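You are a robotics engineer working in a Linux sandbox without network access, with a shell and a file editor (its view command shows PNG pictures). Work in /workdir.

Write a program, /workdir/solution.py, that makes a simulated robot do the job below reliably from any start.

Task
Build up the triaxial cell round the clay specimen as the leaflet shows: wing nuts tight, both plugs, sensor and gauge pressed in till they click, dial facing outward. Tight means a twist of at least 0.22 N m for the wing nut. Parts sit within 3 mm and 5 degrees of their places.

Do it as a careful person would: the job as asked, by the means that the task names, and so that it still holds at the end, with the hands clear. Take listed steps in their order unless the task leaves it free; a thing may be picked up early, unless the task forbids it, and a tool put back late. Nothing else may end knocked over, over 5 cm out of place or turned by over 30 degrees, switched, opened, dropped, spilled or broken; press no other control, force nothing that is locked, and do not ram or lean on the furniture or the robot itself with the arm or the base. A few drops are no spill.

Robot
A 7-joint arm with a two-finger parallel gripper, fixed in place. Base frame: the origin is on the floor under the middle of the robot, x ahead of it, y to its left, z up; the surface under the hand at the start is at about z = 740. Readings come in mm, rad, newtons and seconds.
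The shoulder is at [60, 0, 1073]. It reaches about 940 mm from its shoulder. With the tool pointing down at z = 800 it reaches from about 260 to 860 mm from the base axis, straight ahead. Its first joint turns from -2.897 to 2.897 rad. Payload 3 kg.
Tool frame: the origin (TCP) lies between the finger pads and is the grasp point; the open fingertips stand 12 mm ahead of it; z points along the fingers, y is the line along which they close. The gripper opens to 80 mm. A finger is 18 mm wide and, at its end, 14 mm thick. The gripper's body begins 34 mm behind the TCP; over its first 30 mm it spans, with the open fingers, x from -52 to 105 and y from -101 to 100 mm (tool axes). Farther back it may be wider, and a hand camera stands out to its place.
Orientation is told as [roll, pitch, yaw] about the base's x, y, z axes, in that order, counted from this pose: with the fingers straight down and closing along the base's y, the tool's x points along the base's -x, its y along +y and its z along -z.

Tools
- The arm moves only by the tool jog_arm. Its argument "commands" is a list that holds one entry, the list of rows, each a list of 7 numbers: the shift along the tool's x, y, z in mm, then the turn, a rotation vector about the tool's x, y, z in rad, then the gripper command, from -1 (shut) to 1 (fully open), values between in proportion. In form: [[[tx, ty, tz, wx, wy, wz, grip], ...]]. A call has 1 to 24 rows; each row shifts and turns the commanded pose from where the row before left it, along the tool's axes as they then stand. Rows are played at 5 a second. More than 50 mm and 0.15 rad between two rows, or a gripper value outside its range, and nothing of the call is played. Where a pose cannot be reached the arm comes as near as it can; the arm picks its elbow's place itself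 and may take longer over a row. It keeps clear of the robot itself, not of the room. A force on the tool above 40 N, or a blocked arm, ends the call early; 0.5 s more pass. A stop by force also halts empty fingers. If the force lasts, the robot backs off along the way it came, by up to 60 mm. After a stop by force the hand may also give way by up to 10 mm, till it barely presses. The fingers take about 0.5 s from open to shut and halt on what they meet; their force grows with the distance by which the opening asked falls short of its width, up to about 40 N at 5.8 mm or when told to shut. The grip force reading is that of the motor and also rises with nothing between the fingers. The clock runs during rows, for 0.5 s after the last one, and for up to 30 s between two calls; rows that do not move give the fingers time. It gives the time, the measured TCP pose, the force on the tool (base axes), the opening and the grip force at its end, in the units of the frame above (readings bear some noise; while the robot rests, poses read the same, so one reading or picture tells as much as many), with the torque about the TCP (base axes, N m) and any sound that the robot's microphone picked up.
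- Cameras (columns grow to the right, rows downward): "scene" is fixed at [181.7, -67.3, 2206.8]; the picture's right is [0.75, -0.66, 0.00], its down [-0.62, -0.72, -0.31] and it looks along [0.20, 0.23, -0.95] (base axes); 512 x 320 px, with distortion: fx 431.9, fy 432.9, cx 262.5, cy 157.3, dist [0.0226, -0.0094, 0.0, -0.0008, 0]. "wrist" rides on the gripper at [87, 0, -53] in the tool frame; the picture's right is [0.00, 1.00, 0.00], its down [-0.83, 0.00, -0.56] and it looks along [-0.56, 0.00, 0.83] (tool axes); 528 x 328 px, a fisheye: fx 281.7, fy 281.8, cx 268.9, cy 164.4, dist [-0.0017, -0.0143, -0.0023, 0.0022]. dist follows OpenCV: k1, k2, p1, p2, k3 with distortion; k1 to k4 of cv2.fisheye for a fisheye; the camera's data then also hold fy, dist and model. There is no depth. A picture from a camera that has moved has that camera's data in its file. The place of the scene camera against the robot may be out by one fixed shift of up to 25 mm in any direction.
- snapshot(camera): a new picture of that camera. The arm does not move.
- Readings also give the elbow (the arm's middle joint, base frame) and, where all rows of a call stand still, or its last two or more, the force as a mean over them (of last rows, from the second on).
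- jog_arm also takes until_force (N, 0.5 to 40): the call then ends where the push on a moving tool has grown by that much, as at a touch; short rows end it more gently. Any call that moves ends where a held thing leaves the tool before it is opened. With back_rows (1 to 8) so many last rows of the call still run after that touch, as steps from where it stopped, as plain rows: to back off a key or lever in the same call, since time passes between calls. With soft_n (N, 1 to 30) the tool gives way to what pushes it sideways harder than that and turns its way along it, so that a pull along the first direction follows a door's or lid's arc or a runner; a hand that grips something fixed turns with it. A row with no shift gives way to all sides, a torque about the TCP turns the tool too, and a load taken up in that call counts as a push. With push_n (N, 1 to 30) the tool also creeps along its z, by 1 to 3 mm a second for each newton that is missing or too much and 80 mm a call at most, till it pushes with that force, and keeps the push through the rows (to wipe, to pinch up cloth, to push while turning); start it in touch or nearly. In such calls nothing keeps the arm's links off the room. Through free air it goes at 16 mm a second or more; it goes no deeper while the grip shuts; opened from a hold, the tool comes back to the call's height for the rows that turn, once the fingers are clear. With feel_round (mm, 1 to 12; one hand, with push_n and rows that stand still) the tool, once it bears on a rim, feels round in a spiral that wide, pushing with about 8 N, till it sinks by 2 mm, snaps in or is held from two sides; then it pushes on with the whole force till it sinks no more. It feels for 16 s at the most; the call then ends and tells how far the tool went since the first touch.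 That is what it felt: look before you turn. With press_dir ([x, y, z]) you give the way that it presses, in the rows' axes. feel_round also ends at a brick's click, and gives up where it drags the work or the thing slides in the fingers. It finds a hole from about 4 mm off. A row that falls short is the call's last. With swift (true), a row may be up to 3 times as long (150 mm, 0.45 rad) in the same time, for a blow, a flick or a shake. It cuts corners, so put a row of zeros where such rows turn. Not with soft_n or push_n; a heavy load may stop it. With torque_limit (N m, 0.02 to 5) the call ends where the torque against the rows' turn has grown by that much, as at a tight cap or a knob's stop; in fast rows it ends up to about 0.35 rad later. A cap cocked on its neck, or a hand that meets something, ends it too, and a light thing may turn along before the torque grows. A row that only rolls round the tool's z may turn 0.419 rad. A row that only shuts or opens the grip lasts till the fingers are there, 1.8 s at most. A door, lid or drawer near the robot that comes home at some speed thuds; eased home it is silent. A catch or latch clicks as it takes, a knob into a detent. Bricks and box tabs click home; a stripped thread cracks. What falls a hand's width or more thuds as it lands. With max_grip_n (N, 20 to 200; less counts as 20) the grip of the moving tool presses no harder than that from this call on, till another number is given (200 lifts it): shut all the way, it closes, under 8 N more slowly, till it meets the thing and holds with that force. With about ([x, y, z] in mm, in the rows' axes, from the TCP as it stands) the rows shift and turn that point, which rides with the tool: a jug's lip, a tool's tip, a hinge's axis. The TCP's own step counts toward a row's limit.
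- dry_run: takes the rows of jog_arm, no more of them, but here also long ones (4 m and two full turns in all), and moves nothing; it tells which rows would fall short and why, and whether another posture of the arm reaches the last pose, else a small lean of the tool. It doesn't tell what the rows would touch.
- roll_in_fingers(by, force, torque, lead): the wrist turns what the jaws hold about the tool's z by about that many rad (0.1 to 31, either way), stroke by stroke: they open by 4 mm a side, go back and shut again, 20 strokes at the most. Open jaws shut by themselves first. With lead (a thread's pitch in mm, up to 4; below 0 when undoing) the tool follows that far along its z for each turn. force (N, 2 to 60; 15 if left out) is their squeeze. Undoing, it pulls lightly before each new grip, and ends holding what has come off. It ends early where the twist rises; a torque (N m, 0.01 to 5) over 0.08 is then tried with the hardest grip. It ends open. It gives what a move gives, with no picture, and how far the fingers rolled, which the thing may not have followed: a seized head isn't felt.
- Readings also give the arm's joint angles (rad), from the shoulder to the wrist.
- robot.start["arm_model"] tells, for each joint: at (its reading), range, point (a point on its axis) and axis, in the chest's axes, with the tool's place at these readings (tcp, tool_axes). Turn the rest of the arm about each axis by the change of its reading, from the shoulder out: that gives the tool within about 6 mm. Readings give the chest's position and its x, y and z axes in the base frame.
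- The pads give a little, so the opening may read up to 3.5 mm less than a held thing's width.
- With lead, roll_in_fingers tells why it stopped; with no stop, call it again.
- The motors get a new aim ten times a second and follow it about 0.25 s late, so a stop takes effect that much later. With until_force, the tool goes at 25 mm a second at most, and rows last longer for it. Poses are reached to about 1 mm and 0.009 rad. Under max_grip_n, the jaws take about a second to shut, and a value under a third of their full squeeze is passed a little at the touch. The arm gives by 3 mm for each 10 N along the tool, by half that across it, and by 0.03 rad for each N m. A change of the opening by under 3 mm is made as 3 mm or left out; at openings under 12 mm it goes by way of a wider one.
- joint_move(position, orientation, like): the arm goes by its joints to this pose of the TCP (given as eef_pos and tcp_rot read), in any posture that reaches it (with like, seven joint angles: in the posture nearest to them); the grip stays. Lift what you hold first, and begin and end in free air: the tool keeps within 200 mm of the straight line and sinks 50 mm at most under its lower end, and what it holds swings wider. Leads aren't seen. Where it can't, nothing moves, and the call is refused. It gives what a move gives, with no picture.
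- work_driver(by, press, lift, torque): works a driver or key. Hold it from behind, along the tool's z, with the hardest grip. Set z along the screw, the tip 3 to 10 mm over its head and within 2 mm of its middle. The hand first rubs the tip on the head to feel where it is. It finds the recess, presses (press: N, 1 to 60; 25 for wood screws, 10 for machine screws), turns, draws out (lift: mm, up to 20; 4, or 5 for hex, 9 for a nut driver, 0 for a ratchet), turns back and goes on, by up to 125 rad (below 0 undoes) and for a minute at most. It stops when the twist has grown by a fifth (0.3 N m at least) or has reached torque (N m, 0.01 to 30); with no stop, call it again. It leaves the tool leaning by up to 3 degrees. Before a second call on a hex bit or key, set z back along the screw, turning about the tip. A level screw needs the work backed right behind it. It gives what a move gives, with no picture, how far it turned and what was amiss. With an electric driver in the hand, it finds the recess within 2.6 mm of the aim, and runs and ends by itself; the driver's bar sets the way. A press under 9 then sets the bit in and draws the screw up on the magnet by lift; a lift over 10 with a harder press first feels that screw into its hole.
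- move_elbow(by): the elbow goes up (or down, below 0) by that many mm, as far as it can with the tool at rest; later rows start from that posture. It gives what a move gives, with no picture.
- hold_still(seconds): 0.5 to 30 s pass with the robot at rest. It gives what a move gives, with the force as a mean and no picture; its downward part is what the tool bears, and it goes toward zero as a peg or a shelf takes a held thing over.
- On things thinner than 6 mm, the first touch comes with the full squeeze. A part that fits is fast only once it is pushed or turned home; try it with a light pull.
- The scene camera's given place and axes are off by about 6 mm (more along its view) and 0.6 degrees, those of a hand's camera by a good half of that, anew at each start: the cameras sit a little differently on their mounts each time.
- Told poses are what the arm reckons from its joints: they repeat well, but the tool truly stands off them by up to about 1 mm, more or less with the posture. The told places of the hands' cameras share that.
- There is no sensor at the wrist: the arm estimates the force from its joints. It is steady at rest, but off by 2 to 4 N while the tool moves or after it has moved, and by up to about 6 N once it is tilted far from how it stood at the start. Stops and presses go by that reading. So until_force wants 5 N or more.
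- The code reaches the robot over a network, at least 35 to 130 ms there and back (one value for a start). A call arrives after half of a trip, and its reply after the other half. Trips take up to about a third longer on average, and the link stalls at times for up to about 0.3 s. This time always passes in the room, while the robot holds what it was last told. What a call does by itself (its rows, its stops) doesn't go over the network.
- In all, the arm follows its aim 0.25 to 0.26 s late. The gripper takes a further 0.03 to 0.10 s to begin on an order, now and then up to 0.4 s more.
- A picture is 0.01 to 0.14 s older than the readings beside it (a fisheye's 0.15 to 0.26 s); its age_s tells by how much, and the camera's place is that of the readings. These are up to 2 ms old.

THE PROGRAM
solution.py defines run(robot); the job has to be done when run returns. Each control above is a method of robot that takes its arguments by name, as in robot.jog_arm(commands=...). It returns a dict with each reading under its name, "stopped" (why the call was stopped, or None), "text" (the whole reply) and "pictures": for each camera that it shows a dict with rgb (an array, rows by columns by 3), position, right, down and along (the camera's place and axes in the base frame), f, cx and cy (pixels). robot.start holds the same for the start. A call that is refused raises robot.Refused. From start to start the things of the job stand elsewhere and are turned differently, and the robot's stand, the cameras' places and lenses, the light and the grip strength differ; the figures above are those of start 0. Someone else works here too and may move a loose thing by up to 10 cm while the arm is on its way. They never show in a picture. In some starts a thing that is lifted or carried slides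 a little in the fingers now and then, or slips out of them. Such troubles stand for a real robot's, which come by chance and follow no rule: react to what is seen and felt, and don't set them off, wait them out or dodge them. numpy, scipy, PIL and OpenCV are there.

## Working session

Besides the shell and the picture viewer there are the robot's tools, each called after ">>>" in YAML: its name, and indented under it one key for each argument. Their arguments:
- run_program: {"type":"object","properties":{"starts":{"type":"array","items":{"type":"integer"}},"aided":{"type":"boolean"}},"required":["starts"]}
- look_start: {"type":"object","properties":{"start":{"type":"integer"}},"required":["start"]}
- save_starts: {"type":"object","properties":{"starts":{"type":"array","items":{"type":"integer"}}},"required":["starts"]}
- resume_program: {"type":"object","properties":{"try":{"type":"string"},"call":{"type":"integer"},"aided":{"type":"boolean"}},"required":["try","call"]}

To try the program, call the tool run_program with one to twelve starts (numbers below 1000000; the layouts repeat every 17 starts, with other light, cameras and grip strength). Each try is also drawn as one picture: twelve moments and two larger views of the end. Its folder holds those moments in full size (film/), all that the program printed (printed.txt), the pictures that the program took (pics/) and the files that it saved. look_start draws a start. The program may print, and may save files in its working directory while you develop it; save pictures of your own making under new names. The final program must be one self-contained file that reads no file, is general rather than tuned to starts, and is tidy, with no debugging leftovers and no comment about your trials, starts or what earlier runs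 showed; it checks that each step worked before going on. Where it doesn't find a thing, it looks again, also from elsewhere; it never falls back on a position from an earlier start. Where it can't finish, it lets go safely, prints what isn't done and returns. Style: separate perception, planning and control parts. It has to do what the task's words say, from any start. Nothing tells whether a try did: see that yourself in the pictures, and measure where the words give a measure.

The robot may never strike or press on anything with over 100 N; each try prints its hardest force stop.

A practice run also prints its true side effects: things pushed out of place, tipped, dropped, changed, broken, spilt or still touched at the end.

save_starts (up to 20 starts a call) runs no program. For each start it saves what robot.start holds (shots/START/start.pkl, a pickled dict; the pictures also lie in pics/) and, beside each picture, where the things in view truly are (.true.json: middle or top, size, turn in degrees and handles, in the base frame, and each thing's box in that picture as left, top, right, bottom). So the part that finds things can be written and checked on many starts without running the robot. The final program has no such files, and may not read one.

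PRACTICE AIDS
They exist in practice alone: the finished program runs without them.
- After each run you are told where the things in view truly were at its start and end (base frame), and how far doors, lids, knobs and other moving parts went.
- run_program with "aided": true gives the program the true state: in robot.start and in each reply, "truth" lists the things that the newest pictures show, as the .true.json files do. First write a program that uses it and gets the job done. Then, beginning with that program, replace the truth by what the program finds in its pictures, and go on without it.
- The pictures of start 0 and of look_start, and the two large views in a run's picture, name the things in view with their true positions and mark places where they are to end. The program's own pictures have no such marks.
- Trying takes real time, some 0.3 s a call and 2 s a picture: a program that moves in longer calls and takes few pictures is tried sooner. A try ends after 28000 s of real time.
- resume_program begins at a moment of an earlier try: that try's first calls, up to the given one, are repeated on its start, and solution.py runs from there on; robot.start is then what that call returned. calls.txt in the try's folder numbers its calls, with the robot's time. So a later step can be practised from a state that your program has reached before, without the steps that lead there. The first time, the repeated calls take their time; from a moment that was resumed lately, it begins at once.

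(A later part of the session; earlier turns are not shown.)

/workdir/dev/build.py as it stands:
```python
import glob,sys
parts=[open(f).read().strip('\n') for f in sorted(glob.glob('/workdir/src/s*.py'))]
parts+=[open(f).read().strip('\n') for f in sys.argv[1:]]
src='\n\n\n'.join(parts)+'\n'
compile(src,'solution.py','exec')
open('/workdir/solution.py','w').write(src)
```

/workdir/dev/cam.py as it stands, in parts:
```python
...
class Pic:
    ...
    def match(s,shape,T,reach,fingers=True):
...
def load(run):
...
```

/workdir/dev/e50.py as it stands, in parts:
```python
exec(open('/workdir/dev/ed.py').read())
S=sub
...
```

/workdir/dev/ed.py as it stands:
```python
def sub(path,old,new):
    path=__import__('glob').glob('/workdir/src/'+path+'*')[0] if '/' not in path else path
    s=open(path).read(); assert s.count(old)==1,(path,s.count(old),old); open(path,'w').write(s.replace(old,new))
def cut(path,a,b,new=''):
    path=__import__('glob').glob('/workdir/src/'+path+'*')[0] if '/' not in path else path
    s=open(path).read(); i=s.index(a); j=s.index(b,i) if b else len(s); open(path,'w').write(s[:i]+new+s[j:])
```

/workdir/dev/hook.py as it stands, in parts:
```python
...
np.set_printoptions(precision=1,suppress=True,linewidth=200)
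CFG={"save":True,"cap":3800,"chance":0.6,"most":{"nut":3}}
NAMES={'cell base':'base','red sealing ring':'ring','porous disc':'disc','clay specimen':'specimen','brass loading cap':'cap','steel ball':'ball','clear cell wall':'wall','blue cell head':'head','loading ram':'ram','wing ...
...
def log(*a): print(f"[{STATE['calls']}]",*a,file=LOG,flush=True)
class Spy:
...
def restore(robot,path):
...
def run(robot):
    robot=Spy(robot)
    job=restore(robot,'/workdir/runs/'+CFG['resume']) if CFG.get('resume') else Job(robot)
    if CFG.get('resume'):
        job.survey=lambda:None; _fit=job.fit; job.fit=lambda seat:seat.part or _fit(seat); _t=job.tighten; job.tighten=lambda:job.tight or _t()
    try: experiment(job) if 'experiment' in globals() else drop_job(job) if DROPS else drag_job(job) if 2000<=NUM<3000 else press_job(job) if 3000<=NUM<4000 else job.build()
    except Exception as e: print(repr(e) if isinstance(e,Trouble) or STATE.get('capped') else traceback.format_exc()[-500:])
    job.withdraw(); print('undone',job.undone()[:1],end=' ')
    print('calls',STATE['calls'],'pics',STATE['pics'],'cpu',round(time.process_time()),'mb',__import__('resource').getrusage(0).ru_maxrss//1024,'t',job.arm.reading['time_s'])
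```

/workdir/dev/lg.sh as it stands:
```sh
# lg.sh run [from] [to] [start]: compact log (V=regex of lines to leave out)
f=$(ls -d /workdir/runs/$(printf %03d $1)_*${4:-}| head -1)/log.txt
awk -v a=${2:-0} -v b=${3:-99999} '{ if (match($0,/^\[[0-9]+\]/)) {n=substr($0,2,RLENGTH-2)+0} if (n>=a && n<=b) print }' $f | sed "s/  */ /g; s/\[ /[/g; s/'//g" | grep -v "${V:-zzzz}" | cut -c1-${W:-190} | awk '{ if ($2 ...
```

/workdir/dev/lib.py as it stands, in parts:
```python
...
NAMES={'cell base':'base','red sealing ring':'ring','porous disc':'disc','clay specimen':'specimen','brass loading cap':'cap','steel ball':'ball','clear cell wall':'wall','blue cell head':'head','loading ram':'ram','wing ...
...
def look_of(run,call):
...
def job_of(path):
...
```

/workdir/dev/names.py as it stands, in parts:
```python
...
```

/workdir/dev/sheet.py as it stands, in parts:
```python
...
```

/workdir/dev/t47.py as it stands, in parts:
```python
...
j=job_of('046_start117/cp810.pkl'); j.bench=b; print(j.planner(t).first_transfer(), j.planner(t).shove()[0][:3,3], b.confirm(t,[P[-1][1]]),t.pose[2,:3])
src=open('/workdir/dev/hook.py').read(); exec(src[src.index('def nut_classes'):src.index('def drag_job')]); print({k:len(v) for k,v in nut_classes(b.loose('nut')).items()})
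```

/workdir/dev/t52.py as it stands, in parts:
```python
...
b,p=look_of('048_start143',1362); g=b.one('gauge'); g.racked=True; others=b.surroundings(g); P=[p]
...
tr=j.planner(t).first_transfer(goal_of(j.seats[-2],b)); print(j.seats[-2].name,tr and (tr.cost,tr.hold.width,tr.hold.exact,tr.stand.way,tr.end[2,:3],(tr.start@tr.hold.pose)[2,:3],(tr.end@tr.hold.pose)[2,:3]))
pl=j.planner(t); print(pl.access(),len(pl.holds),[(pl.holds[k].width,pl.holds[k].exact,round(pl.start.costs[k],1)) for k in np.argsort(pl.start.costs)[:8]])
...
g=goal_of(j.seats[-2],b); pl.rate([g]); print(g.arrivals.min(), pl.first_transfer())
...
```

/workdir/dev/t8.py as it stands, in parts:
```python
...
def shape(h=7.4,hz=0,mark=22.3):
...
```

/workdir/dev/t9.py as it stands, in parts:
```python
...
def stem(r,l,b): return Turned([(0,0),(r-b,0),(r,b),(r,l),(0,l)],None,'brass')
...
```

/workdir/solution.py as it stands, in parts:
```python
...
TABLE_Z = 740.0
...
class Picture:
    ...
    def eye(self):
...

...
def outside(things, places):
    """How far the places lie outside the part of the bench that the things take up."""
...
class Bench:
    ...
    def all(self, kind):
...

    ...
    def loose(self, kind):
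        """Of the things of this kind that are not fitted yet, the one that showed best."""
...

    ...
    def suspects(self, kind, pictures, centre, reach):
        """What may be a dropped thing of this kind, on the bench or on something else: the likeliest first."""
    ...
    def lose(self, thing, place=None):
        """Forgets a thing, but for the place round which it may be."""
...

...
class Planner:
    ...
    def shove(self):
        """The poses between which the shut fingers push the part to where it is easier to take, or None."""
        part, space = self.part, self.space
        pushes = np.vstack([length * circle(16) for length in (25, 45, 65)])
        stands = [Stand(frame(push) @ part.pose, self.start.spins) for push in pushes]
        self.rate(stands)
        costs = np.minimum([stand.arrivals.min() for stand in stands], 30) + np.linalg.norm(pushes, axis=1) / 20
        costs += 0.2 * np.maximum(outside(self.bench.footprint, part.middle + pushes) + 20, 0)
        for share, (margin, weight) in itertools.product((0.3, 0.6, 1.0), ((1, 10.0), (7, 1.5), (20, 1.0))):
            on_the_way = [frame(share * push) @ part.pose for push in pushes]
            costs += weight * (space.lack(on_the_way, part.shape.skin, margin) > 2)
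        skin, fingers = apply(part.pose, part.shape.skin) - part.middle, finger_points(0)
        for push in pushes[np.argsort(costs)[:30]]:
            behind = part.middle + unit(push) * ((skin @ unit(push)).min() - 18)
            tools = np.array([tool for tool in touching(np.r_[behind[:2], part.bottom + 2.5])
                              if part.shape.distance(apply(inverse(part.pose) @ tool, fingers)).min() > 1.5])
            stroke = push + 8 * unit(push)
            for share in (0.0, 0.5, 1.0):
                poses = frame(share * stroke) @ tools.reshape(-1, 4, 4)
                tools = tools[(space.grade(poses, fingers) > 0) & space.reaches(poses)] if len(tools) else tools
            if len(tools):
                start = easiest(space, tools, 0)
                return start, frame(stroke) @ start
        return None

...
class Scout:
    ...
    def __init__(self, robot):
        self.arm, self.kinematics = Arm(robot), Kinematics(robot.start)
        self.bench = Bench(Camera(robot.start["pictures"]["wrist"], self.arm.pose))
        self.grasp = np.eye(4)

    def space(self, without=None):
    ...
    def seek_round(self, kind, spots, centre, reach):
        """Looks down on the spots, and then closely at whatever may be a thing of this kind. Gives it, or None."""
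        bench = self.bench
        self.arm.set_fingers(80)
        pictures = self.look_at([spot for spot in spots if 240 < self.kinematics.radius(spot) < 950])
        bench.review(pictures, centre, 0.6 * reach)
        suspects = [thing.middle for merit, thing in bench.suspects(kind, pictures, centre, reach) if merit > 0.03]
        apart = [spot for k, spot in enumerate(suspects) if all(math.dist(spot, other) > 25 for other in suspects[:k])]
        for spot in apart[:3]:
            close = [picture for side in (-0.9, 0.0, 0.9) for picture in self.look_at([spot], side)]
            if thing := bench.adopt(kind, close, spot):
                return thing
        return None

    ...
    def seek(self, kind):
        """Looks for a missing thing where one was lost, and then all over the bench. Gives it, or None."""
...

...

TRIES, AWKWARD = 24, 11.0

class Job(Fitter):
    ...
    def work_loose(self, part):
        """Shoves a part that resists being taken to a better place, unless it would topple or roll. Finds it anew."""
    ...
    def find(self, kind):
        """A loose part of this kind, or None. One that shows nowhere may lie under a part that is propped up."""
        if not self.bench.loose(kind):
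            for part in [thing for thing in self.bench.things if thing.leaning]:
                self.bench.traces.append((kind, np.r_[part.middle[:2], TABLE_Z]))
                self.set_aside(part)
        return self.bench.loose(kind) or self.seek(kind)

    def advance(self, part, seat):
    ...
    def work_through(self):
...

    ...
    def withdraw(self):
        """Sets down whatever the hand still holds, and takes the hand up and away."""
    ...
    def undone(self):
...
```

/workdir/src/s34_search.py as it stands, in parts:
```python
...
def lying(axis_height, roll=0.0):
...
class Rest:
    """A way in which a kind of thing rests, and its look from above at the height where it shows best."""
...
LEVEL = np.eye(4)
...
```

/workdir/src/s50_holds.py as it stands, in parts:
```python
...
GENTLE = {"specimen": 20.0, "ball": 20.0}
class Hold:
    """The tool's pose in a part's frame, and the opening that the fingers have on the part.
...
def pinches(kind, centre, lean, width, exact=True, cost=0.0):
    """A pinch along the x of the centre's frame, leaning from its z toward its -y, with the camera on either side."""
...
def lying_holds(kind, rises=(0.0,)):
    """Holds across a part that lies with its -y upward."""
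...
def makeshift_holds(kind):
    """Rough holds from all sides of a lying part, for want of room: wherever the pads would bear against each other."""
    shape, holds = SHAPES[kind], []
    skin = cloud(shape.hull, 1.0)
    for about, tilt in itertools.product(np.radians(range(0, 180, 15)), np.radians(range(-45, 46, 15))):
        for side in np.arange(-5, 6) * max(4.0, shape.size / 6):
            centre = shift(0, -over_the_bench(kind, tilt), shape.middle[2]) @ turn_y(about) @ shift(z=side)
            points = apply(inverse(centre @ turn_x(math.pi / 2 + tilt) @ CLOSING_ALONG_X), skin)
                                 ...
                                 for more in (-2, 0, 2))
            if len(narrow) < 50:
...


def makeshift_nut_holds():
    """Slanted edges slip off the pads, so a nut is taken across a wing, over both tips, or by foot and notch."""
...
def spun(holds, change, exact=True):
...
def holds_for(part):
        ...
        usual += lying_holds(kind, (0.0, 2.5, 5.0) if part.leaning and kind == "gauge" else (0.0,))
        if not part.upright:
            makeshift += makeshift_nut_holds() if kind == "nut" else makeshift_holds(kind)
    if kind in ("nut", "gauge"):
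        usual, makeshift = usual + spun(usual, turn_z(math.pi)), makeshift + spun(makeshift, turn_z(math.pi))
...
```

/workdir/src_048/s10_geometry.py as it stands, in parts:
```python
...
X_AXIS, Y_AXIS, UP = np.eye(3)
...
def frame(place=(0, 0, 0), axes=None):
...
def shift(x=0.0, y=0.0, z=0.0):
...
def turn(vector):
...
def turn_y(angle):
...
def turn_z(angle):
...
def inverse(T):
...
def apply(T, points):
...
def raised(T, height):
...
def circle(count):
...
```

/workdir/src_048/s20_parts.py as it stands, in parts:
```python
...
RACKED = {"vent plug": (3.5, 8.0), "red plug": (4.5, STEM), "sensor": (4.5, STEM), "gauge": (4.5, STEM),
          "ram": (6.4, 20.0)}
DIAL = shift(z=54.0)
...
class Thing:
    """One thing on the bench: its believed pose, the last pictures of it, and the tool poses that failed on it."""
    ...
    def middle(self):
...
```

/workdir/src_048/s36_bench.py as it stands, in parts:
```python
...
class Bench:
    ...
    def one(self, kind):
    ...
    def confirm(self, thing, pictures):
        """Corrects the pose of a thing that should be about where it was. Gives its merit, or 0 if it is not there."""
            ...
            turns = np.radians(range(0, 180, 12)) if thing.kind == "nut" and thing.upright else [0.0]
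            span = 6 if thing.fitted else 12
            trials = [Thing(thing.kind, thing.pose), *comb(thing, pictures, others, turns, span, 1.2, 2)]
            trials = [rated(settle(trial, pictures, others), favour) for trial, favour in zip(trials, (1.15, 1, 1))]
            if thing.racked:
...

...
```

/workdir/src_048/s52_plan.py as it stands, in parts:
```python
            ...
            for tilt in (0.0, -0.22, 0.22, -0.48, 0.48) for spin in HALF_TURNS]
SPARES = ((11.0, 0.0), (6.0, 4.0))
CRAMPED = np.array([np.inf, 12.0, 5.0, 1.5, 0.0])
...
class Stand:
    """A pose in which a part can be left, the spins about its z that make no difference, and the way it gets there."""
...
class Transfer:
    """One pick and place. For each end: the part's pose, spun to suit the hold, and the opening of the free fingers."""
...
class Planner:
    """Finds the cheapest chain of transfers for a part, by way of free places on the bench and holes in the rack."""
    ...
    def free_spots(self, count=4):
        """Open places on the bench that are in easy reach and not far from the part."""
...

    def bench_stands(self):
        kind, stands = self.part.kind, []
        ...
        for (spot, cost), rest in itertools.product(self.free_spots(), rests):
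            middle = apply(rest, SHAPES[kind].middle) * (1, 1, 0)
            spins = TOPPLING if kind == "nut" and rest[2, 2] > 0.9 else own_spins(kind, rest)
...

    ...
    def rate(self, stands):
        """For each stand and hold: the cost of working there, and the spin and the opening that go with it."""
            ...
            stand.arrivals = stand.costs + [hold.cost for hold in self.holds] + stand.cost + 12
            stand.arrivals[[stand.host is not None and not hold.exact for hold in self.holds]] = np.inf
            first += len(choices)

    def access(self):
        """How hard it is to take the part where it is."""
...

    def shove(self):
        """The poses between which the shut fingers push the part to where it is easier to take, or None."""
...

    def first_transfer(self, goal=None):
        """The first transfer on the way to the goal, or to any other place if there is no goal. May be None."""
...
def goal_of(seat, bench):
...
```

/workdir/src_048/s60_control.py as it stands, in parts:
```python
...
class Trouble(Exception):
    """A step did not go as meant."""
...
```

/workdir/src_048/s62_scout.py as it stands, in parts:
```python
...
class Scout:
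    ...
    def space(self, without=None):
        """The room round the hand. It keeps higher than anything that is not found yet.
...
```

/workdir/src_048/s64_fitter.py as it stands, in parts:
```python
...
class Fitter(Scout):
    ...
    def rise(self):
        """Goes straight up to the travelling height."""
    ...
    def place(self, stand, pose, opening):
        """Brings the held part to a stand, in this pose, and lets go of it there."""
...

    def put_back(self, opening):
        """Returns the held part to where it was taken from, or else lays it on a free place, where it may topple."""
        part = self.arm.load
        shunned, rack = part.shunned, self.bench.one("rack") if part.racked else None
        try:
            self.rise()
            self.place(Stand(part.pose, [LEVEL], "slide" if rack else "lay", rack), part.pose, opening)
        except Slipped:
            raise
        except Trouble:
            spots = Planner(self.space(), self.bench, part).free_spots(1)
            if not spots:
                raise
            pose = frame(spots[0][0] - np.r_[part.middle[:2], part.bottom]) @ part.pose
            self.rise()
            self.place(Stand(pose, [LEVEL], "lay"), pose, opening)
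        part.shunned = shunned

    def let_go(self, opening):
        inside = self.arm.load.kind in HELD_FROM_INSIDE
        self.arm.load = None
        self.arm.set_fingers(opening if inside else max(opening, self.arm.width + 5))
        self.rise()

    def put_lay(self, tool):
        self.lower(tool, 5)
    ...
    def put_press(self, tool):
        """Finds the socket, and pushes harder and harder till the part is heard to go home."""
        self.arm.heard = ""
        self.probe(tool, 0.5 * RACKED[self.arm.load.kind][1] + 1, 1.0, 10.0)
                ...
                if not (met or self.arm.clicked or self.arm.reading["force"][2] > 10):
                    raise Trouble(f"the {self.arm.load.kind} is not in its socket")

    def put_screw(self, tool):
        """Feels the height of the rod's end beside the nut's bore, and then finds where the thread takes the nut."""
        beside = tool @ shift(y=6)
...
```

```bash
cd /workdir && cat > dev/e51.py <<'E'
exec(open('/workdir/dev/ed.py').read())
S=sub
cut('s52','    def bench_stands(self):','            middle = apply(rest','''    def rests(self):
        """The ways in which the part may be left on the bench. A gauge on its rim is tipped, so that it falls flat."""
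        part, kind = self.part, self.part.kind
        rests = [] if kind in RACKED else [LEVEL]
        if kind in LAID_DOWN:
            rests += [lying(0, roll) for roll in (0, math.pi)[:1 + (kind == "gauge")]]
        if kind == "gauge" and not part.upright and abs(part.pose[2, 1]) < 0.3:
            rests += [turn(angle * np.cross(part.pose[:3, 1], UP)) @ part.pose for angle in (-0.8, 0.8)]
        elif part.leaning or not (part.upright or kind in LAID_DOWN):
            rests.append(part.pose)
        return [raised(rest, -Thing(kind, rest).bottom) for rest in rests]

    def bench_stands(self):
        kind, stands = self.part.kind, []
        for (spot, cost), rest in itertools.product(self.free_spots(), self.rests()):
''')
S('s52','''SPARES = (''','''LAID_DOWN = ("nut", "vent plug", "red plug", "sensor", "gauge")
SPARES = (''')
S('s52','''            stand.arrivals[[stand.host is not None and not hold.exact for hold in self.holds]] = np.inf
''','''            if stand.host is not None or stand.pose[2, 2] > 0.9 and self.part.kind != "nut":
                stand.arrivals[[not hold.exact for hold in self.holds]] = np.inf
''')
S('s52','''    def shove(self):''','''    def way_out(self, grasp, width):
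        """The easiest transfer of the part, held like this, to a free place on the bench. May be None."""
        self.holds, stands = [Hold(self.part.kind, grasp, width, True, 0.0)], self.bench_stands()
        if stands:
            self.rate(stands)
        stand = min(stands, key=lambda stand: stand.arrivals[0], default=None)
        if stand is None or not np.isfinite(stand.arrivals[0]):
            return None
        return Transfer(self.holds[0], stand.ends[0], stand, stand.ends[0], stand.arrivals[0])

    def shove(self):''')
S('s50','''        if not part.upright:
            makeshift += makeshift_nut_holds() if kind == "nut" else makeshift_holds(kind)
''','''        if not part.upright:
            makeshift += makeshift_nut_holds() if kind == "nut" else makeshift_holds(kind)
''')
S('s50','''        for side in np.arange(-5, 6) * max(4.0, shape.size / 6):
''','''        for side in np.arange(-5, 6) * (3.0 if kind in GENTLE else max(4.0, shape.size / 6)):
''')
S('s50','''wherever the pads would bear against each other."""''','''wherever the pads would bear against each other.

    In a gentle grip a part swings down, unless it is held near its middle.
    """''')
S('s36','''zip(trials, (1.15, 1, 1))]''','''zip(trials, favours)]''')
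S('s36','''            span = 6 if thing.fitted else 12
''','''            span, favours = 6 if thing.fitted else 12, (1.15, 0.6, 0.6) if thing.racked else (1.15, 1, 1)
''')
cut('s64','    def put_back(self, opening):','    def let_go','''    def put_back(self, opening):
        """Returns the held part to where it was taken from, or else lays it on a free place."""
        part = self.arm.load
        shunned, rack = part.shunned, self.bench.one("rack") if part.racked else None
        try:
            self.rise()
            self.place(Stand(part.pose, [LEVEL], "slide" if rack else "lay", rack), part.pose, opening)
        except Slipped:
            raise
        except Trouble:
            self.rise()
            self.lay_aside(opening)
        part.shunned = shunned

    def lay_aside(self, opening):
        """Lays the held part on a free place. If the hand cannot lay it flat, it is left there to topple."""
        part = self.arm.load
        planner = Planner(self.space(), self.bench, part)
        transfer, spots = planner.way_out(self.grasp, self.arm.width + 1), planner.free_spots(1)
        if not spots:
            raise Trouble(f"there is no free place for the {part.kind}")
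        pose = transfer.end if transfer else frame(spots[0][0] - np.r_[part.middle[:2], part.bottom]) @ part.pose
        self.place(Stand(transfer.stand.pose if transfer else pose, [LEVEL], "lay"), pose, opening)

''')
S('s64','''        """Finds the socket, and pushes harder and harder till the part is heard to go home."""
''','''        """Finds the socket, and pushes harder and harder till the part is heard to go home or the fingers slide."""
''')
S('s64','''is not in its socket")
''','''is not in its socket")
        if not self.arm.clicked and self.arm.pose[2, 3] > tool[2, 3] - 2:
            raise Trouble(f"the {self.arm.load.kind} does not click home")
''')
E
python3 dev/e51.py; python3 dev/t52.py | tail -6 | cut -c1-330; grep -h -B6 "until_force=36" runs/0[34]*/log.txt | sed 's/  */ /g' | cut -c1-140 | head -16; cat > dev/t53.py <<'E'
exec(open('/workdir/dev/lib.py').read())
def show(tr): return tr and (round(tr.cost),tr.hold.width,tr.hold.exact,tr.hold.pose[:3,3],tr.stand.way,tr.end[2,:3],tr.end[:2,3])
j=job_of('048_start150/cp200.pkl'); b=j.bench
for c in (250,311,357,418):
    t=b.one('specimen'); t.pose=look_of('048_start150',c)[0].one('specimen').pose; t0=time.time()
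    print(t.middle,j.planner(t).access(),show(j.planner(t).first_transfer(goal_of(j.seats[2],b))),round(time.time()-t0,1))
j=job_of('048_start150/cp1871.pkl'); b=j.bench
for c in (1921,2015,2080):
    b2=look_of('048_start150',c)[0]; b2.footprint=b.footprint; j.bench=b2; t=b2.one('ram'); pl=j.planner(t)
    pushes=np.vstack([l*circle(8) for l in (25,45,65,90)]); st=[Stand(frame(p)@t.pose,pl.start.spins) for p in pushes]; pl.rate(st)
    s=pl.shove(); print(t.middle,t.pose[:2,2],pl.access(),len(pl.holds),s and (s[1]-s[0])[:2,3]); print(np.array([x.arrivals.min() for x in st]).reshape(4,8).round())
E
python3 dev/t53.py
```

```text
192 [inf inf inf inf inf]
13.755880289762551 None
72 [13.97 13.97 13.99 14.01]
18.094644554186637 160 294
[13.86 13.92 13.94 13.97 13.97] [13.86 13.92 13.94 13.98 14.01] 255 [(array([0., 1., 0.]), np.float64(34.40831889257047)), (array([0., 1., 0.]), np.float64(34.40831933375412)), (array([0., 1., 0.]), np.float64(33.4696855700307))]
[(array([0., 1., 0.]), np.float64(inf)), (array([0., 1., 0.]), np.float64(inf)), (array([ 0., -1.,  0.]), np.float64(inf)), (array([ 0., -1.,  0.]), np.float64(inf)), (array([-0.64, -0.72,  0.28]), np.float64(inf)), (array([-0.64, -0.72,  0.28]), np.float64(inf))]
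[1224] in hand red plug 
[1224] confirm base 0.37 moved [-0.3 0.1 0. ] 0.0 TB [-0.2 -0.3 0.8] t0 y-37
[1227] L 6.3 [0.2 0.5]
[1228] jog_ until_force=16.0 [586.6 105.3 803.2] F [0.2, 3.0, 1.4] w 18.7 ['stopped in row 6: touch']
[1229] jog_ until_force=26.0 [586.5 105.2 802.9] F [-0.5, 4.3, 1.0] w 18.7 ['stopped in row 8: touch']
[1230] jog_ until_force=34.0 [586.7 105.3 802.9] F [-1.6, 3.4, 3.6] w 18.7 ['stopped in row 10: touch']
[1238] jog_ until_force=36.0 [582.5 108. 819. ] F [-4.0, 1.6, 6.1] w 0.0 ['heard: snap', 'stopped in row 17: touch']
--
[1374] L 1.6 [ 0.2 -0.4]
[1375] jog_ until_force=16.0 [473.7 -95.9 941.9] F [-0.5, -1.8, 0.6] w 14.6 ['stopped in row 5: touch']
[1376] jog_ until_force=26.0 [473.8 -96. 941.9] F [-0.7, -2.7, 1.5] w 14.6 ['stopped in row 7: touch']
[1377] jog_ until_force=34.0 [473.9 -96. 941.7] F [-4.8, -0.6, 5.3] w 14.6 ['stopped in row 9: touch']
[1382] move by=300 [480.4 -92.3 979.6] F [-1.6, -0.4, 1.5] w 26.7 ['out of reach, approached as far as the arm can: row 1']
[1382] ELBOW 0.73 0.34
[1385] jog_ until_force=36.0 [481.1 -92.5 954.9] F [-1.5, -1.9, 2.2] w 0.0 ['heard: snap', 'stopped in row 16: touch']
[882.42 113.18 758.9 ] 21.269685208808184 (63, 54, False, array([ 0.32,  0.  , 55.04]), 'set', array([-0., -1., -0.]), array([727.83, -52.61])) 2.1
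[891.5  114.32 758.9 ] 4.767376038513472 (33, 38.0, True, array([ 0.  ,  0.  , 65.72]), 'set', array([0., 0., 1.]), array([630.02, -30.  ])) 1.5
[869.87 125.68 758.9 ] 16.207172481961717 (58, 44, False, array([-0.01,  0.  , 37.9 ]), 'set', array([ 0., -1., -0.]), array([801.93, -68.52])) 1.9
[866.01 132.28 758.9 ] 7.097400277792037 (33, 38.0, True, array([ 0.  ,  0.  , 66.58]), 'set', array([0., 0., 1.]), array([630.02, -30.  ])) 1.1
[749.54 172.7  749.05] [-0.98  0.18] 12.72773230264361 39 [ 14.24 -71.6 ]
[[27. 33. inf 41. 32. 19. 20. 25.]
 [inf 37. inf inf inf 18. 22. inf]
 [inf inf inf inf inf 15. 13. inf]
 [inf inf inf inf inf 30. 13. inf]]
[742.36 149.76 749.05] [-0.93  0.35] 5.073453334551125 48 [ -6.44 -32.37]
[[20. 24. 31. 32. 20. 14. 18. 20.]
 [23. 29. inf inf 32. 14. 13. 13.]
 [inf 32. inf inf inf 15. 13. 18.]
 [inf 27. inf inf inf inf 13. inf]]
[739.3  132.65 749.05] [-0.95  0.31] 2.459298245001971 50 [ 18.33 -27.44]
[[20. 20. 23. 24. 19. 13. 13. 13.]
 [22. 21. 34. inf 26. 13. 13. 13.]
 [19. 32. inf inf 26. inf 13. 16.]
 [inf 34. inf inf 34. inf inf 13.]]
```

```bash
cd /workdir && cat > dev/e52.py <<'E'
exec(open('/workdir/dev/ed.py').read())
S=sub
S('s20','''        return self.kind in ("nut", "gauge") and abs(self.pose[2, 2]) < 0.9 and abs(self.pose[2, 1]) < 0.997
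''','''        askew = abs(self.pose[2, 2]) < 0.9 and abs(self.pose[2, 1]) < 0.997
        return self.kind in ("nut", "gauge") and askew and not self.on_its_rim

    @property
    def on_its_rim(self):
        return self.kind == "gauge" and abs(self.pose[2, 0]) > 0.85
''')
S('s50','math.copysign(1, part.pose[2, 1])','np.sign(part.pose[2, 1])')
S('s34','def on_its_rim(lean)','def rim_rest(lean)')
S('s34','''Rest("gauge", on_its_rim(1.15), 22, 12, 30), Rest("gauge", on_its_rim(-1.15), 22, 12, 30)''','''Rest("gauge", rim_rest(1.15), 22, 12, 30), Rest("gauge", rim_rest(-1.15), 22, 12, 30)''')
S('s52','''        if kind == "gauge" and not part.upright and abs(part.pose[2, 1]) < 0.3:''','''        if part.on_its_rim:''')
S('s50','''    if kind in ("nut", "gauge"):
        usual, makeshift =''','''    if part.on_its_rim:
        usual, makeshift = usual + rim_holds(), []
    if kind in ("nut", "gauge"):
        usual, makeshift =''')
S('s50','''@functools.cache
def makeshift_holds''','''def rim_holds():
    """Holds across the case of a gauge that stands on its rim and the tip of its stem."""
    return [hold for lean in np.radians(range(-40, 41, 10)) for about in (0.9, 1.15, 1.4)
            for hold in pinches("gauge", DIAL @ turn_y(about) @ shift(z=4), lean, 50.0, False, 3 + abs(lean))]


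@functools.cache
def makeshift_holds''')
S('s64','''        if not self.arm.clicked and self.arm.pose[2, 3] > tool[2, 3] - 2:
            raise Trouble(f"the {self.arm.load.kind} does not click home")
''','''        if not self.arm.clicked and self.arm.load.kind == "gauge" and not self.arm.load.shunned:
            raise Trouble("the gauge does not click home")
''')
S('s64','''till the part is heard to go home or the fingers slide."""
''','''till the part is heard to go home.

        A gauge that stays silent may have swivelled between the pads and stand beside its socket, so it is taken anew.
        """
''')
E
python3 dev/e52.py; python3 dev/t52.py | tail -7 | cut -c1-330 | head -3; cat >> dev/t53.py <<'E'
    print(show(j.planner(t).first_transfer(goal_of(j.seats[-4],b2))))
b,p=look_of('048_start143',1385); j=job_of('048_start143/cp1317.pkl'); g=j.bench.one('gauge'); grasp=inverse(p.load.pose)@p.tool; g.pose=look_of('048_start143',1370)[0].one('gauge').pose
print(show(Planner(j.space(g),j.bench,g).way_out(grasp,49.6)))
E
python3 dev/t53.py | grep -v "^ \?\[\[\? *[0-9i][0-9n][.f] "
```

```text
[(array([405., 555., 740.]), np.float64(0.3856913907705464)), (array([510., 510., 740.]), np.float64(0.38974999130453913)), (array([330., 585., 740.]), np.float64(0.4362488329242105)), (array([480., 585., 740.]), np.float64(0.5424506001481606))] [('base', array([403.44, 306.92, 836.25])), ('leaflet', array([944.75, 347.11, 871.5
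192 [15.89 15.89 15.92 15.93 15.93]
13.755880289762551 <__main__.Transfer object at 0x7febaeb047d0>
[882.42 113.18 758.9 ] 21.269685208808184 (63, 54, False, array([ 0.32,  0.  , 55.04]), 'set', array([-0., -1., -0.]), array([727.83, -52.61])) 2.3
[891.5  114.32 758.9 ] 4.767376038513472 (33, 38.0, True, array([ 0.  ,  0.  , 65.72]), 'set', array([0., 0., 1.]), array([630.02, -30.  ])) 1.5
[869.87 125.68 758.9 ] 16.207172481961717 (58, 44, False, array([-0.01,  0.  , 37.9 ]), 'set', array([ 0., -1., -0.]), array([801.93, -68.52])) 2.0
[866.01 132.28 758.9 ] 7.097400277792037 (33, 38.0, True, array([ 0.  ,  0.  , 66.58]), 'set', array([0., 0., 1.]), array([630.02, -30.  ])) 1.2
[749.54 172.7  749.05] [-0.98  0.18] 12.72773230264361 39 [ 14.24 -71.6 ]
(43, 26, False, array([-0.34, -4.97, 66.92]), 'set', array([-0.  , -1.  ,  0.09]), array([518.8 , 508.14]))
[742.36 149.76 749.05] [-0.93  0.35] 5.073453334551125 48 [ -6.44 -32.37]
(32, 22.0, True, array([ 0.  , -4.97, 69.72]), 'set', array([ 0.  , -1.  ,  0.09]), array([447.98, 574.5 ]))
[739.3  132.65 749.05] [-0.95  0.31] 2.459298245001971 50 [ 18.33 -27.44]
(29, 22.0, True, array([ 0.  , -4.97, 69.72]), 'set', array([ 0.  , -1.  ,  0.09]), array([462.51, 564.53]))
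None
```

```bash
cd /workdir && cat > dev/e53.py <<'E'
exec(open('/workdir/dev/ed.py').read())
S=sub
cut('s52','    def way_out(self','    def shove(self):')
old=open('/workdir/src_048/s64_fitter.py').read(); old=old[old.index('    def put_back(self, opening):'):old.index('    def let_go')]
cut('s64','    def put_back(self, opening):','    def let_go',old)
S('s50','''    if part.on_its_rim:
        usual''','''    if kind == "specimen" and not part.upright:
        usual += [hold for roll in (-0.25, 0.25) for hold in spun(lying_holds(kind, (0.0, 5.0)), turn_z(roll))]
    if part.on_its_rim:
        usual''')
E
python3 dev/e53.py; sed -i '/way_out/d; /048_start143/d' dev/t53.py; python3 dev/t53.py | head -4; cat > dev/t54.py <<'E'
exec(open('/workdir/dev/lib.py').read())
import re
# every look at a racked part in recent runs: does the favour for leaning change anything?
for run in sorted(glob.glob('/workdir/runs/04[678]_start*')):
    L=open(run+'/log.txt').read().split('\n'); racked=None
    for i,l in enumerate(L):
        m=re.match(r'\[\d+\] PICK (.*?) \[(.*?)\]',l)
        if m: racked=m[1] if float(m[2].split()[2])>758 and m[1] in RACKED and m[1]!='ram' else None; first=True
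        m=re.match(r'\[(\d+)\] confirm (.*?) [\d.]+ moved .*?(TB.*)?$',l)
        if m and racked==m[2] and first and os.path.exists(f'{run}/look{int(m[1]):04d}.pkl'):
            b,p=look_of(run.split('/')[-1],int(m[1])); g=b.one(racked); g.racked=True; was=g.middle; r=b.confirm(g,[p]); first=False
            tr=[x for x in pickle.load(open(f'{run}/look{int(m[1]):04d}.pkl','rb'))['truth'] if NAMES.get(x['name'])==racked]
            print(run[-12:],m[1],racked[:3],round(r,2),'tilt',round(math.degrees(math.acos(min(1,g.pose[2,2])))),tr and (tr[0]['tilt'],(tr[0]['centre']-g.middle).round(1)),end=' | ')
E
python3 dev/t54.py
```

```text
[882.42 113.18 758.9 ] 13.808224583480104 (43, 38.0, True, array([ 1.24, -4.84, 60.8 ]), 'set', array([0., 0., 1.]), array([630.02, -30.  ])) 3.7
[891.5  114.32 758.9 ] 4.767376038513472 (33, 38.0, True, array([ 0.  ,  0.  , 65.72]), 'set', array([0., 0., 1.]), array([630.02, -30.  ])) 2.8
[869.87 125.68 758.9 ] 16.207172481961717 (58, 44, False, array([-0.01,  0.  , 37.9 ]), 'set', array([ 0., -1., -0.]), array([801.93, -68.52])) 3.3
[866.01 132.28 758.9 ] 7.097400277792037 (33, 38.0, True, array([ 0.  ,  0.  , 66.58]), 'set', array([0., 0., 1.]), array([630.02, -30.  ])) 2.5
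046_start103 1174 ven 0.51 tilt 0 (0, array([ 0.9, -0. ,  0.8])) | 046_start103 1322 gau 0.42 tilt 0 (0, array([ 0. ,  0.6, -0.5])) | 046_start103 1495 gau 0.0 tilt 0 (90, array([-14. ,  20. , -28.5])) | 046_start103 1558 gau 0.34 tilt 0 (0, array([ 0.4,  0.2, -0.5])) | 046_start106 1404 gau 0.45 tilt 0 [] | 046_start115 1412 gau 0.49 tilt 0 [] | 46_start2006 1626 gau 0.42 tilt 0 (0, array([-0. ,  0.7, -0.5])) | 047_start124 1378 gau 0.0 tilt 103 (129, array([1.3, 0.4, 0. ])) | 047_start124 1414 gau 0.19 tilt 99 [] | 047_start124 1444 gau 0.0 tilt 0 (90, array([  8.7,  -7.8, -16.5])) | 047_start124 1480 gau 0.35 tilt 90 (90, array([ 2. , -0.2, -0. ])) | 047_start124 1507 gau 0.35 tilt 0 (0, array([ 0.1, -0.1, -0.5])) | 047_start127 1490 gau 0.27 tilt 90 [] | 047_start127 1498 gau 0.28 tilt 91 [] | 047_start127 1528 gau 0.43 tilt 0 [] | 047_start128 1422 red 0.47 tilt 0 [] | 047_start128 1537 gau 0.34 tilt 0 (0, array([-0.2,  0.4, -0.5])) | 047_start129 1389 gau 0.49 tilt 0 (0, array([-0.3,  0.1, -0.5])) | 047_start130 1523 gau 0.39 tilt 3 (0, array([-0.7,  0.1, -1. ])) | 047_start134 1192 ven 0.57 tilt 0 (0, array([0.1, 0.7, 0.9])) | 047_start134 1344 gau 0.45 tilt 0 [] | 047_start134 1403 sen 0.46 tilt 0 (0, array([0.7, 0.9, 1.3])) | 048_start136 1323 gau 0.47 tilt 0 (0, array([ 1.9,  0.8, -0.5])) | 048_start139 1344 gau 0.44 tilt 0 [] | 048_start142 1401 gau 0.4 tilt 0 (0, array([-0.4,  0.4, -0.5])) | 048_start143 1362 gau 0.25 tilt 14 (14, array([-0. , -0.2,  1.2])) | 048_start143 1367 gau 0.24 tilt 0 (14, array([3.3, 1.6, 0.5])) | 048_start148 1340 red 0.49 tilt 0 [] | 048_start148 1410 gau 0.5 tilt 0 (0, array([-0.4, -0.3, -0.5])) | 048_start149 1292 gau 0.49 tilt 0 [] | 48_start3001 199 red 0.52 tilt 0 [] | 48_start3001 297 gau 0.34 tilt 0 [] | 48_start3009 267 gau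 0.35 tilt 0 [] | 
```

```bash
cd /workdir && grep -B4 -A3 "40 N" runs/048_start148/log.txt | sed 's/  */ /g' | cut -c1-170; V="in hand" N=14 W=150 bash dev/lg.sh 48 455 520 139;  V="in hand\|adopt\|LOSE\|SEEK\|confirm [bhrlvwtcs]" N=34 W=130 bash dev/lg.sh 48 770 1260 150
```

```text
[181] in hand ring TB [ 0.1 -0.4 0.5] t0 y-140
[181] confirm base 0.29 moved [-0.1 0.1 -0. ] 0.002 TB [-0.2 -0.2 0.8] t0 y2
[184] in hand ring TB [-0.1 -0. 0.7] t0 y-140
[184] confirm base 0.48 moved [0.1 0.1 0. ] 0.0 TB [-0.3 -0.3 0.8] t0 y2
[187] jog_ until_force=5.0 [ 545.5 -126.7 786.4] F [-1.5, -0.8, -1.7] w 64.5 ['stopped in row 10: the force on the tool passed its limit at 40 N (the readings are from af
[187] L -1.2 [0.2 0. ]
[195] jog_ until_force=12.0 [ 546.7 -127.3 786.6] F [-0.5, 0.1, -0.5] w 80.0 ['stopped in row 13: touch']
[195] L 0.4 [ 1.1 -0.6]

[458] confirm nut 0.27 moved [-1.1 -3. 0.9] 2.79 TB [0.8 -0.3 -1.3] t90 y-41
[458] picked False 79.9
[458] PICK nut [372.2 658.3 750.3] cost 26 tilt 16 49 -> set None w 45.6 False 56.6
[463] confirm nut 0.49 moved [-0.1 0.1 -0. ] 0.001 TB [0.9 -0.3 -1.3] t90 y-41
[466] confirm nut 0.5 moved [-0. -0.1 -0. ] 0.005 TB [1. -0.3 -1.3] t90 y-41 | L-0.5 [0.1-0.3]
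[472] TROUBLE pick the fingers did not get the nut
[472] LOSE nut [372. 658.3 750.3]
[473] SEEK LOST nut [372. 658.3 740. ]
[502] adopt nut [428.5 642. 751.9] (array([428.4, 641.7, 751.9]), np.float64(1.42), [-0.0, 0.0, 1.0], TB [0.6 -0.7 0.1] t0 y22) 
[502] found [428.4 641.7 751.9] 1.42 TB [0.6 -0.7 0.1] t0 y22
[502] PICK nut [428.4 641.7 751.9] cost 17 tilt 0 0 -> screw head w 19.0 True 30.0
[507] confirm nut 0.49 moved [-0.1 0. 0. ] 0.001 TB [0.6 -0.8 0.1] t0 y22
[510] confirm nut 0.54 moved [0. -0. 0.] 0.004 TB [0.6 -0.8 0.1] t0 y22 | L0.1 [0.2-0.4]
 | L-1.1 [-1.0.5]
[773] PICK nut [435. 420. 751.9] cost 12 tilt 0 0 -> screw head w 19.0 True 30.0
[777] move by=300 [434.9 420.4 847.3] F [-0.6, 0.2, 1.5] w 80.0 [out of reach, approached as far as the arm can: row 1]
[777] ELBOW 0.464 0.206
[779] confirm nut 0.27 moved [1.2 0.8 0. ] 0.004 TB [-0.2 -0.8 0.1] t0 y-88
[782] confirm nut 0.42 moved [0. 0.2 0. ] 0.004 TB [-0.2 -1. 0.1] t0 y-88 | L-0.2 [-0.2-0.3]
[788] jog_ [436. 420.6 806. ] F [0.4, -0.5, 0.4] w 0.0 [stopped in row 5: the held thing left the tool]
[788] TROUBLE pick the part slipped out of the fingers
[818] found [437.3 420.6 751.9] 1.29 TB [-0.3 -0.6 0.1] t0 y-79
[818] PICK nut [437.3 420.6 751.9] cost 12 tilt 0 0 -> screw head w 19.0 True 30.0
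[823] confirm nut 0.34 moved [-0.1 0.2 0. ] 0.006 TB [-0.2 -0.8 0.1] t0 y-79
[826] confirm nut 0.36 moved [-0.1 -0.1 0. ] 0.006 TB [-0.1 -0.7 0.1] t0 y-79 | L-0.0 [0.4-0.3]
[833] picked True 18.0
[835] jog_ [455.6 415.1 839.2] F [-0.5, -1.0, 0.8] w 0.0 [stopped in row 5: the held thing left the tool]
[835] TROUBLE place the part slipped out of the fingers
[865] found [446.7 417.8 751.9] 1.29 TB [-0.7 -0.8 0.1] t0 y-83
[865] PICK nut [446.7 417.8 751.9] cost 12 tilt 0 0 -> screw head w 19.0 True 30.0
[870] confirm nut 0.33 moved [-0.1 0.1 0. ] 0.013 TB [-0.6 -0.9 0.1] t0 y-83
[873] confirm nut 0.35 moved [-0.1 0.1 0. ] 0.0 TB [-0.5 -1. 0.1] t0 y-83 | L-0.3 [-0.3-0.2]
[880] picked True 18.0 | L2.1 [0.5-0.3] | L0.3 [-0.3-0.3]
[902] confirm nut 0.28 moved [-0.6 -0.2 0. ] 2.968 TB [0.5 0. -0.4] t0 y104
[908] confirm nut 0.45 moved [-0. 0.2 0. ] 0.004 TB [0.5 -0.2 -0.4] t0 y104
[911] confirm nut 0.49 moved [-0.2 0.6 0. ] 0.015 TB [0.7 -0.8 -0.4] t0 y104 | L0.4 [-0.10.1] | L0.0 [0.-0.] | L-6.6 [-0.2-0.1]
[947] RUN DOWN True 0.8
[947] SITS True [-0.8 0.6 0.8]
[947] CHECKPOINT wing nut 1 t 1570.7 cpu 427
[947] PICK nut [685.5 -83.8 749.5] cost 26 tilt 30 32 -> set None w 45.6 False 56.6
[952] confirm nut 0.17 moved [-0.1 -0. -0. ] 0.01 TB [-0.5 -0.1 -0.5] t90 y130
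[955] confirm nut 0.36 moved [-0.4 0.3 -0. ] 0.009 TB [-0.2 -0.4 -0.5] t90 y130 | L0.3 [-0.10.5]
[961] picked True 44.8 | L0.4 [0.50.5]
[975] PICK nut [435. 420. 751.9] cost 12 tilt 0 0 -> screw head w 19.0 True 30.0
[980] confirm nut 0.19 moved [4.2 3.9 0. ] 0.024 TB [-0.2 -0.9 0.1] t0 y-60
[980] picked False 79.8
[980] PICK nut [439.2 423.9 751.9] cost 12 tilt 0 0 -> screw head w 19.0 True 30.0
```

```bash
cd /workdir && cat > dev/e54.py <<'E'
exec(open('/workdir/dev/ed.py').read())
S=sub
S('s52','''        costs += 0.2 * np.maximum(outside(self.bench.footprint, part.middle + pushes) + 20, 0)
''','''        places = part.middle + pushes
        from_cell, from_robot = (np.linalg.norm((places - point)[:, :2], axis=1)
                                 for point in (self.bench.one("base").middle, space.kinematics.shoulder))
        costs += 0.08 * (np.maximum(220 - from_cell, 0) + np.maximum(from_robot - 760, 0))
        costs += 0.2 * np.maximum(outside(self.bench.footprint, places) + 20, 0)
''')
S('s62','''        self.grasp = np.eye(4)
''','''        self.grasp, self.riddle = np.eye(4), None
''')
S('s62','''        suspects = [thing.middle for merit, thing in bench.suspects(kind, pictures, centre, reach) if merit > 0.03]
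        apart = [spot for k, spot in enumerate(suspects) if all(math.dist(spot, other) > 25 for other in suspects[:k])]
''','''        suspects = bench.suspects(kind, pictures, centre, reach)
        self.riddle = next((thing for merit, thing in suspects if merit > 0.06 and thing.bottom < TABLE_Z + 5), None)
        places = [thing.middle for merit, thing in suspects if merit > 0.03]
        apart = [spot for k, spot in enumerate(places) if all(math.dist(spot, other) > 25 for other in places[:k])]
''')
S('s62','''whatever may be a thing of this kind. Gives it, or None."""
''','''whatever may be a thing of this kind. Gives it, or None.

        The likeliest suspect on the bare bench is kept in mind as a riddle.
        """
''')
S('s66','''        """A loose part of this kind, or None. One that shows nowhere may lie under a part that is propped up."""
''','''        """A loose part of this kind, or None.

        One that shows nowhere may lie under a part that is propped up, or so oddly that it takes a shove to know it.
        """
''')
S('s66','''        return self.bench.loose(kind) or self.seek(kind)
''','''        if not (self.bench.loose(kind) or self.seek(kind)) and self.riddle:
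            self.bench.things.append(self.riddle)
            self.work_loose(self.riddle)
        return self.bench.loose(kind)
''')
S('s66','TRIES, AWKWARD = 24','TRIES, AWKWARD = 36')
s=open('/workdir/dev/hook.py').read()
s=s.replace('''    robot=Spy(robot)
''','''    robot=Spy(robot)
    if robot.start['time_s']>100:
        CFG['cap']=5000; job=restore(robot,'/workdir/runs/048_start143/cp1317.pkl'); job.arm.aim=job.arm.pose; job.arm.opening=job.arm.width; g=job.bench.one('gauge'); job.bench.lose(g,np.array([450.3,383.8,740])); STATE['calls']=1399
        try: job.work_through()
        except Exception: print(traceback.format_exc()[-600:])
        job.withdraw(); print(job.undone()); return
''').replace('"cap":3800','"cap":4300')
open('/workdir/dev/hook.py','w').write(s)
E
python3 dev/e54.py; python3 dev/t53.py | grep "749.05"; python3 dev/build.py; python3 dev/names.py | grep -v "unused local"; awk 'length>120' solution.py; rm -rf src_049; cp -r src src_049; python3 dev/build.py dev/hook.py; sed -n 1397,1401p runs/048_start143/calls.txt | cut -c1-100
```

```text
[749.54 172.7  749.05] [-0.98  0.18] 12.72773230264361 39 [ 14.24 -71.6 ]
[742.36 149.76 749.05] [-0.93  0.35] 5.073453334551125 48 [ 51.98 -10.34]
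[739.3  132.65 749.05] [-0.95  0.31] 2.459298245001971 50 [ 44.07 -29.45]
used once: ['Y_AXIS', 'X_AXIS', 'put_drop', 'put_press', 'put_screw', 'put_slide', 'put_set', 'put_lay']
1397 2302.3 s jog_arm
1398 2303.9 s jog_arm
1399 2305.5 s jog_arm
1400 2305.8 s dry_run
1401 2309.1 s jog_arm
```

>>> resume_program:
  try: "048_start143"
  call: 1398
  aided: true

```text
start 143: the program ran to its end; ended at 2622 s after 176 calls; force stops 0; side effects: none; picture: runs/049_start143/film.png
truly, at the start (base frame, mm): cell base middle [404.0, 307.0, 837.0], turned 149.0 degrees; red sealing ring middle [184.0, 473.0, 759.0], turned -44.0 degrees; porous disc middle [66.0, 538.0, 760.0], turned -44.0 degrees; clay specimen middle [696.0, -92.0, 778.0], turned 138.0 degrees; porous disc middle [116.0, 590.0, 760.0], turned -44.0 degrees; brass loading cap middle [573.0, 383.0, 750.0], turned 159.0 degrees; clear cell wall middle [347.0, 559.0, 812.0], turned -70.0 degrees; blue cell head middle [403.0, 738.0, 763.0], turned 125.0 degrees; loading ram middle [644.0, 459.0, 778.0], turned -43.0 degrees; wing nut middle [695.0, 311.0, 749.0], turned -136.0 degrees; wing nut middle [516.0, 75.0, 749.0], turned 42.0 degrees; wing nut middle [634.0, 68.0, 749.0], turned 45.0 degrees; wing nut middle [587.0, 32.0, 749.0], turned 120.0 degrees; yellow vent plug middle [860.0, 42.0, 748.0], turned -131.0 degrees; blue pressure sensor middle [838.0, 89.0, 751.0], turned -139.0 degrees; pressure gauge middle [723.0, 16.0, 751.0], turned -90.0 degrees
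truly, at the end (base frame, mm): cell base middle [404.0, 307.0, 837.0], turned 149.0 degrees; red sealing ring middle [391.0, 284.0, 764.0], turned -120.0 degrees; porous disc middle [390.0, 285.0, 793.0], turned -45.0 degrees; clay specimen middle [391.0, 284.0, 835.0], turned -42.0 degrees; porous disc middle [391.0, 284.0, 876.0], turned 45.0 degrees; brass loading cap middle [391.0, 286.0, 890.0], turned -172.0 degrees; steel ball middle [391.0, 286.0, 903.0], turned 154.0 degrees; clear cell wall middle [390.0, 284.0, 839.0], turned 49.0 degrees; blue cell head middle [390.0, 284.0, 929.0], turned 149.0 degrees; loading ram middle [390.0, 284.0, 947.0], turned 123.0 degrees; wing nut middle [318.0, 267.0, 936.0], turned 64.0 degrees; wing nut middle [408.0, 212.0, 936.0], turned -119.0 degrees; wing nut middle [463.0, 302.0, 936.0], turned 143.0 degrees; wing nut middle [373.0, 357.0, 936.0], turned -55.0 degrees; yellow vent plug middle [409.0, 316.0, 929.0], turned 63.0 degrees; blue pressure sensor middle [498.0, 355.0, 798.0], turned 19.0 degrees
[]
```

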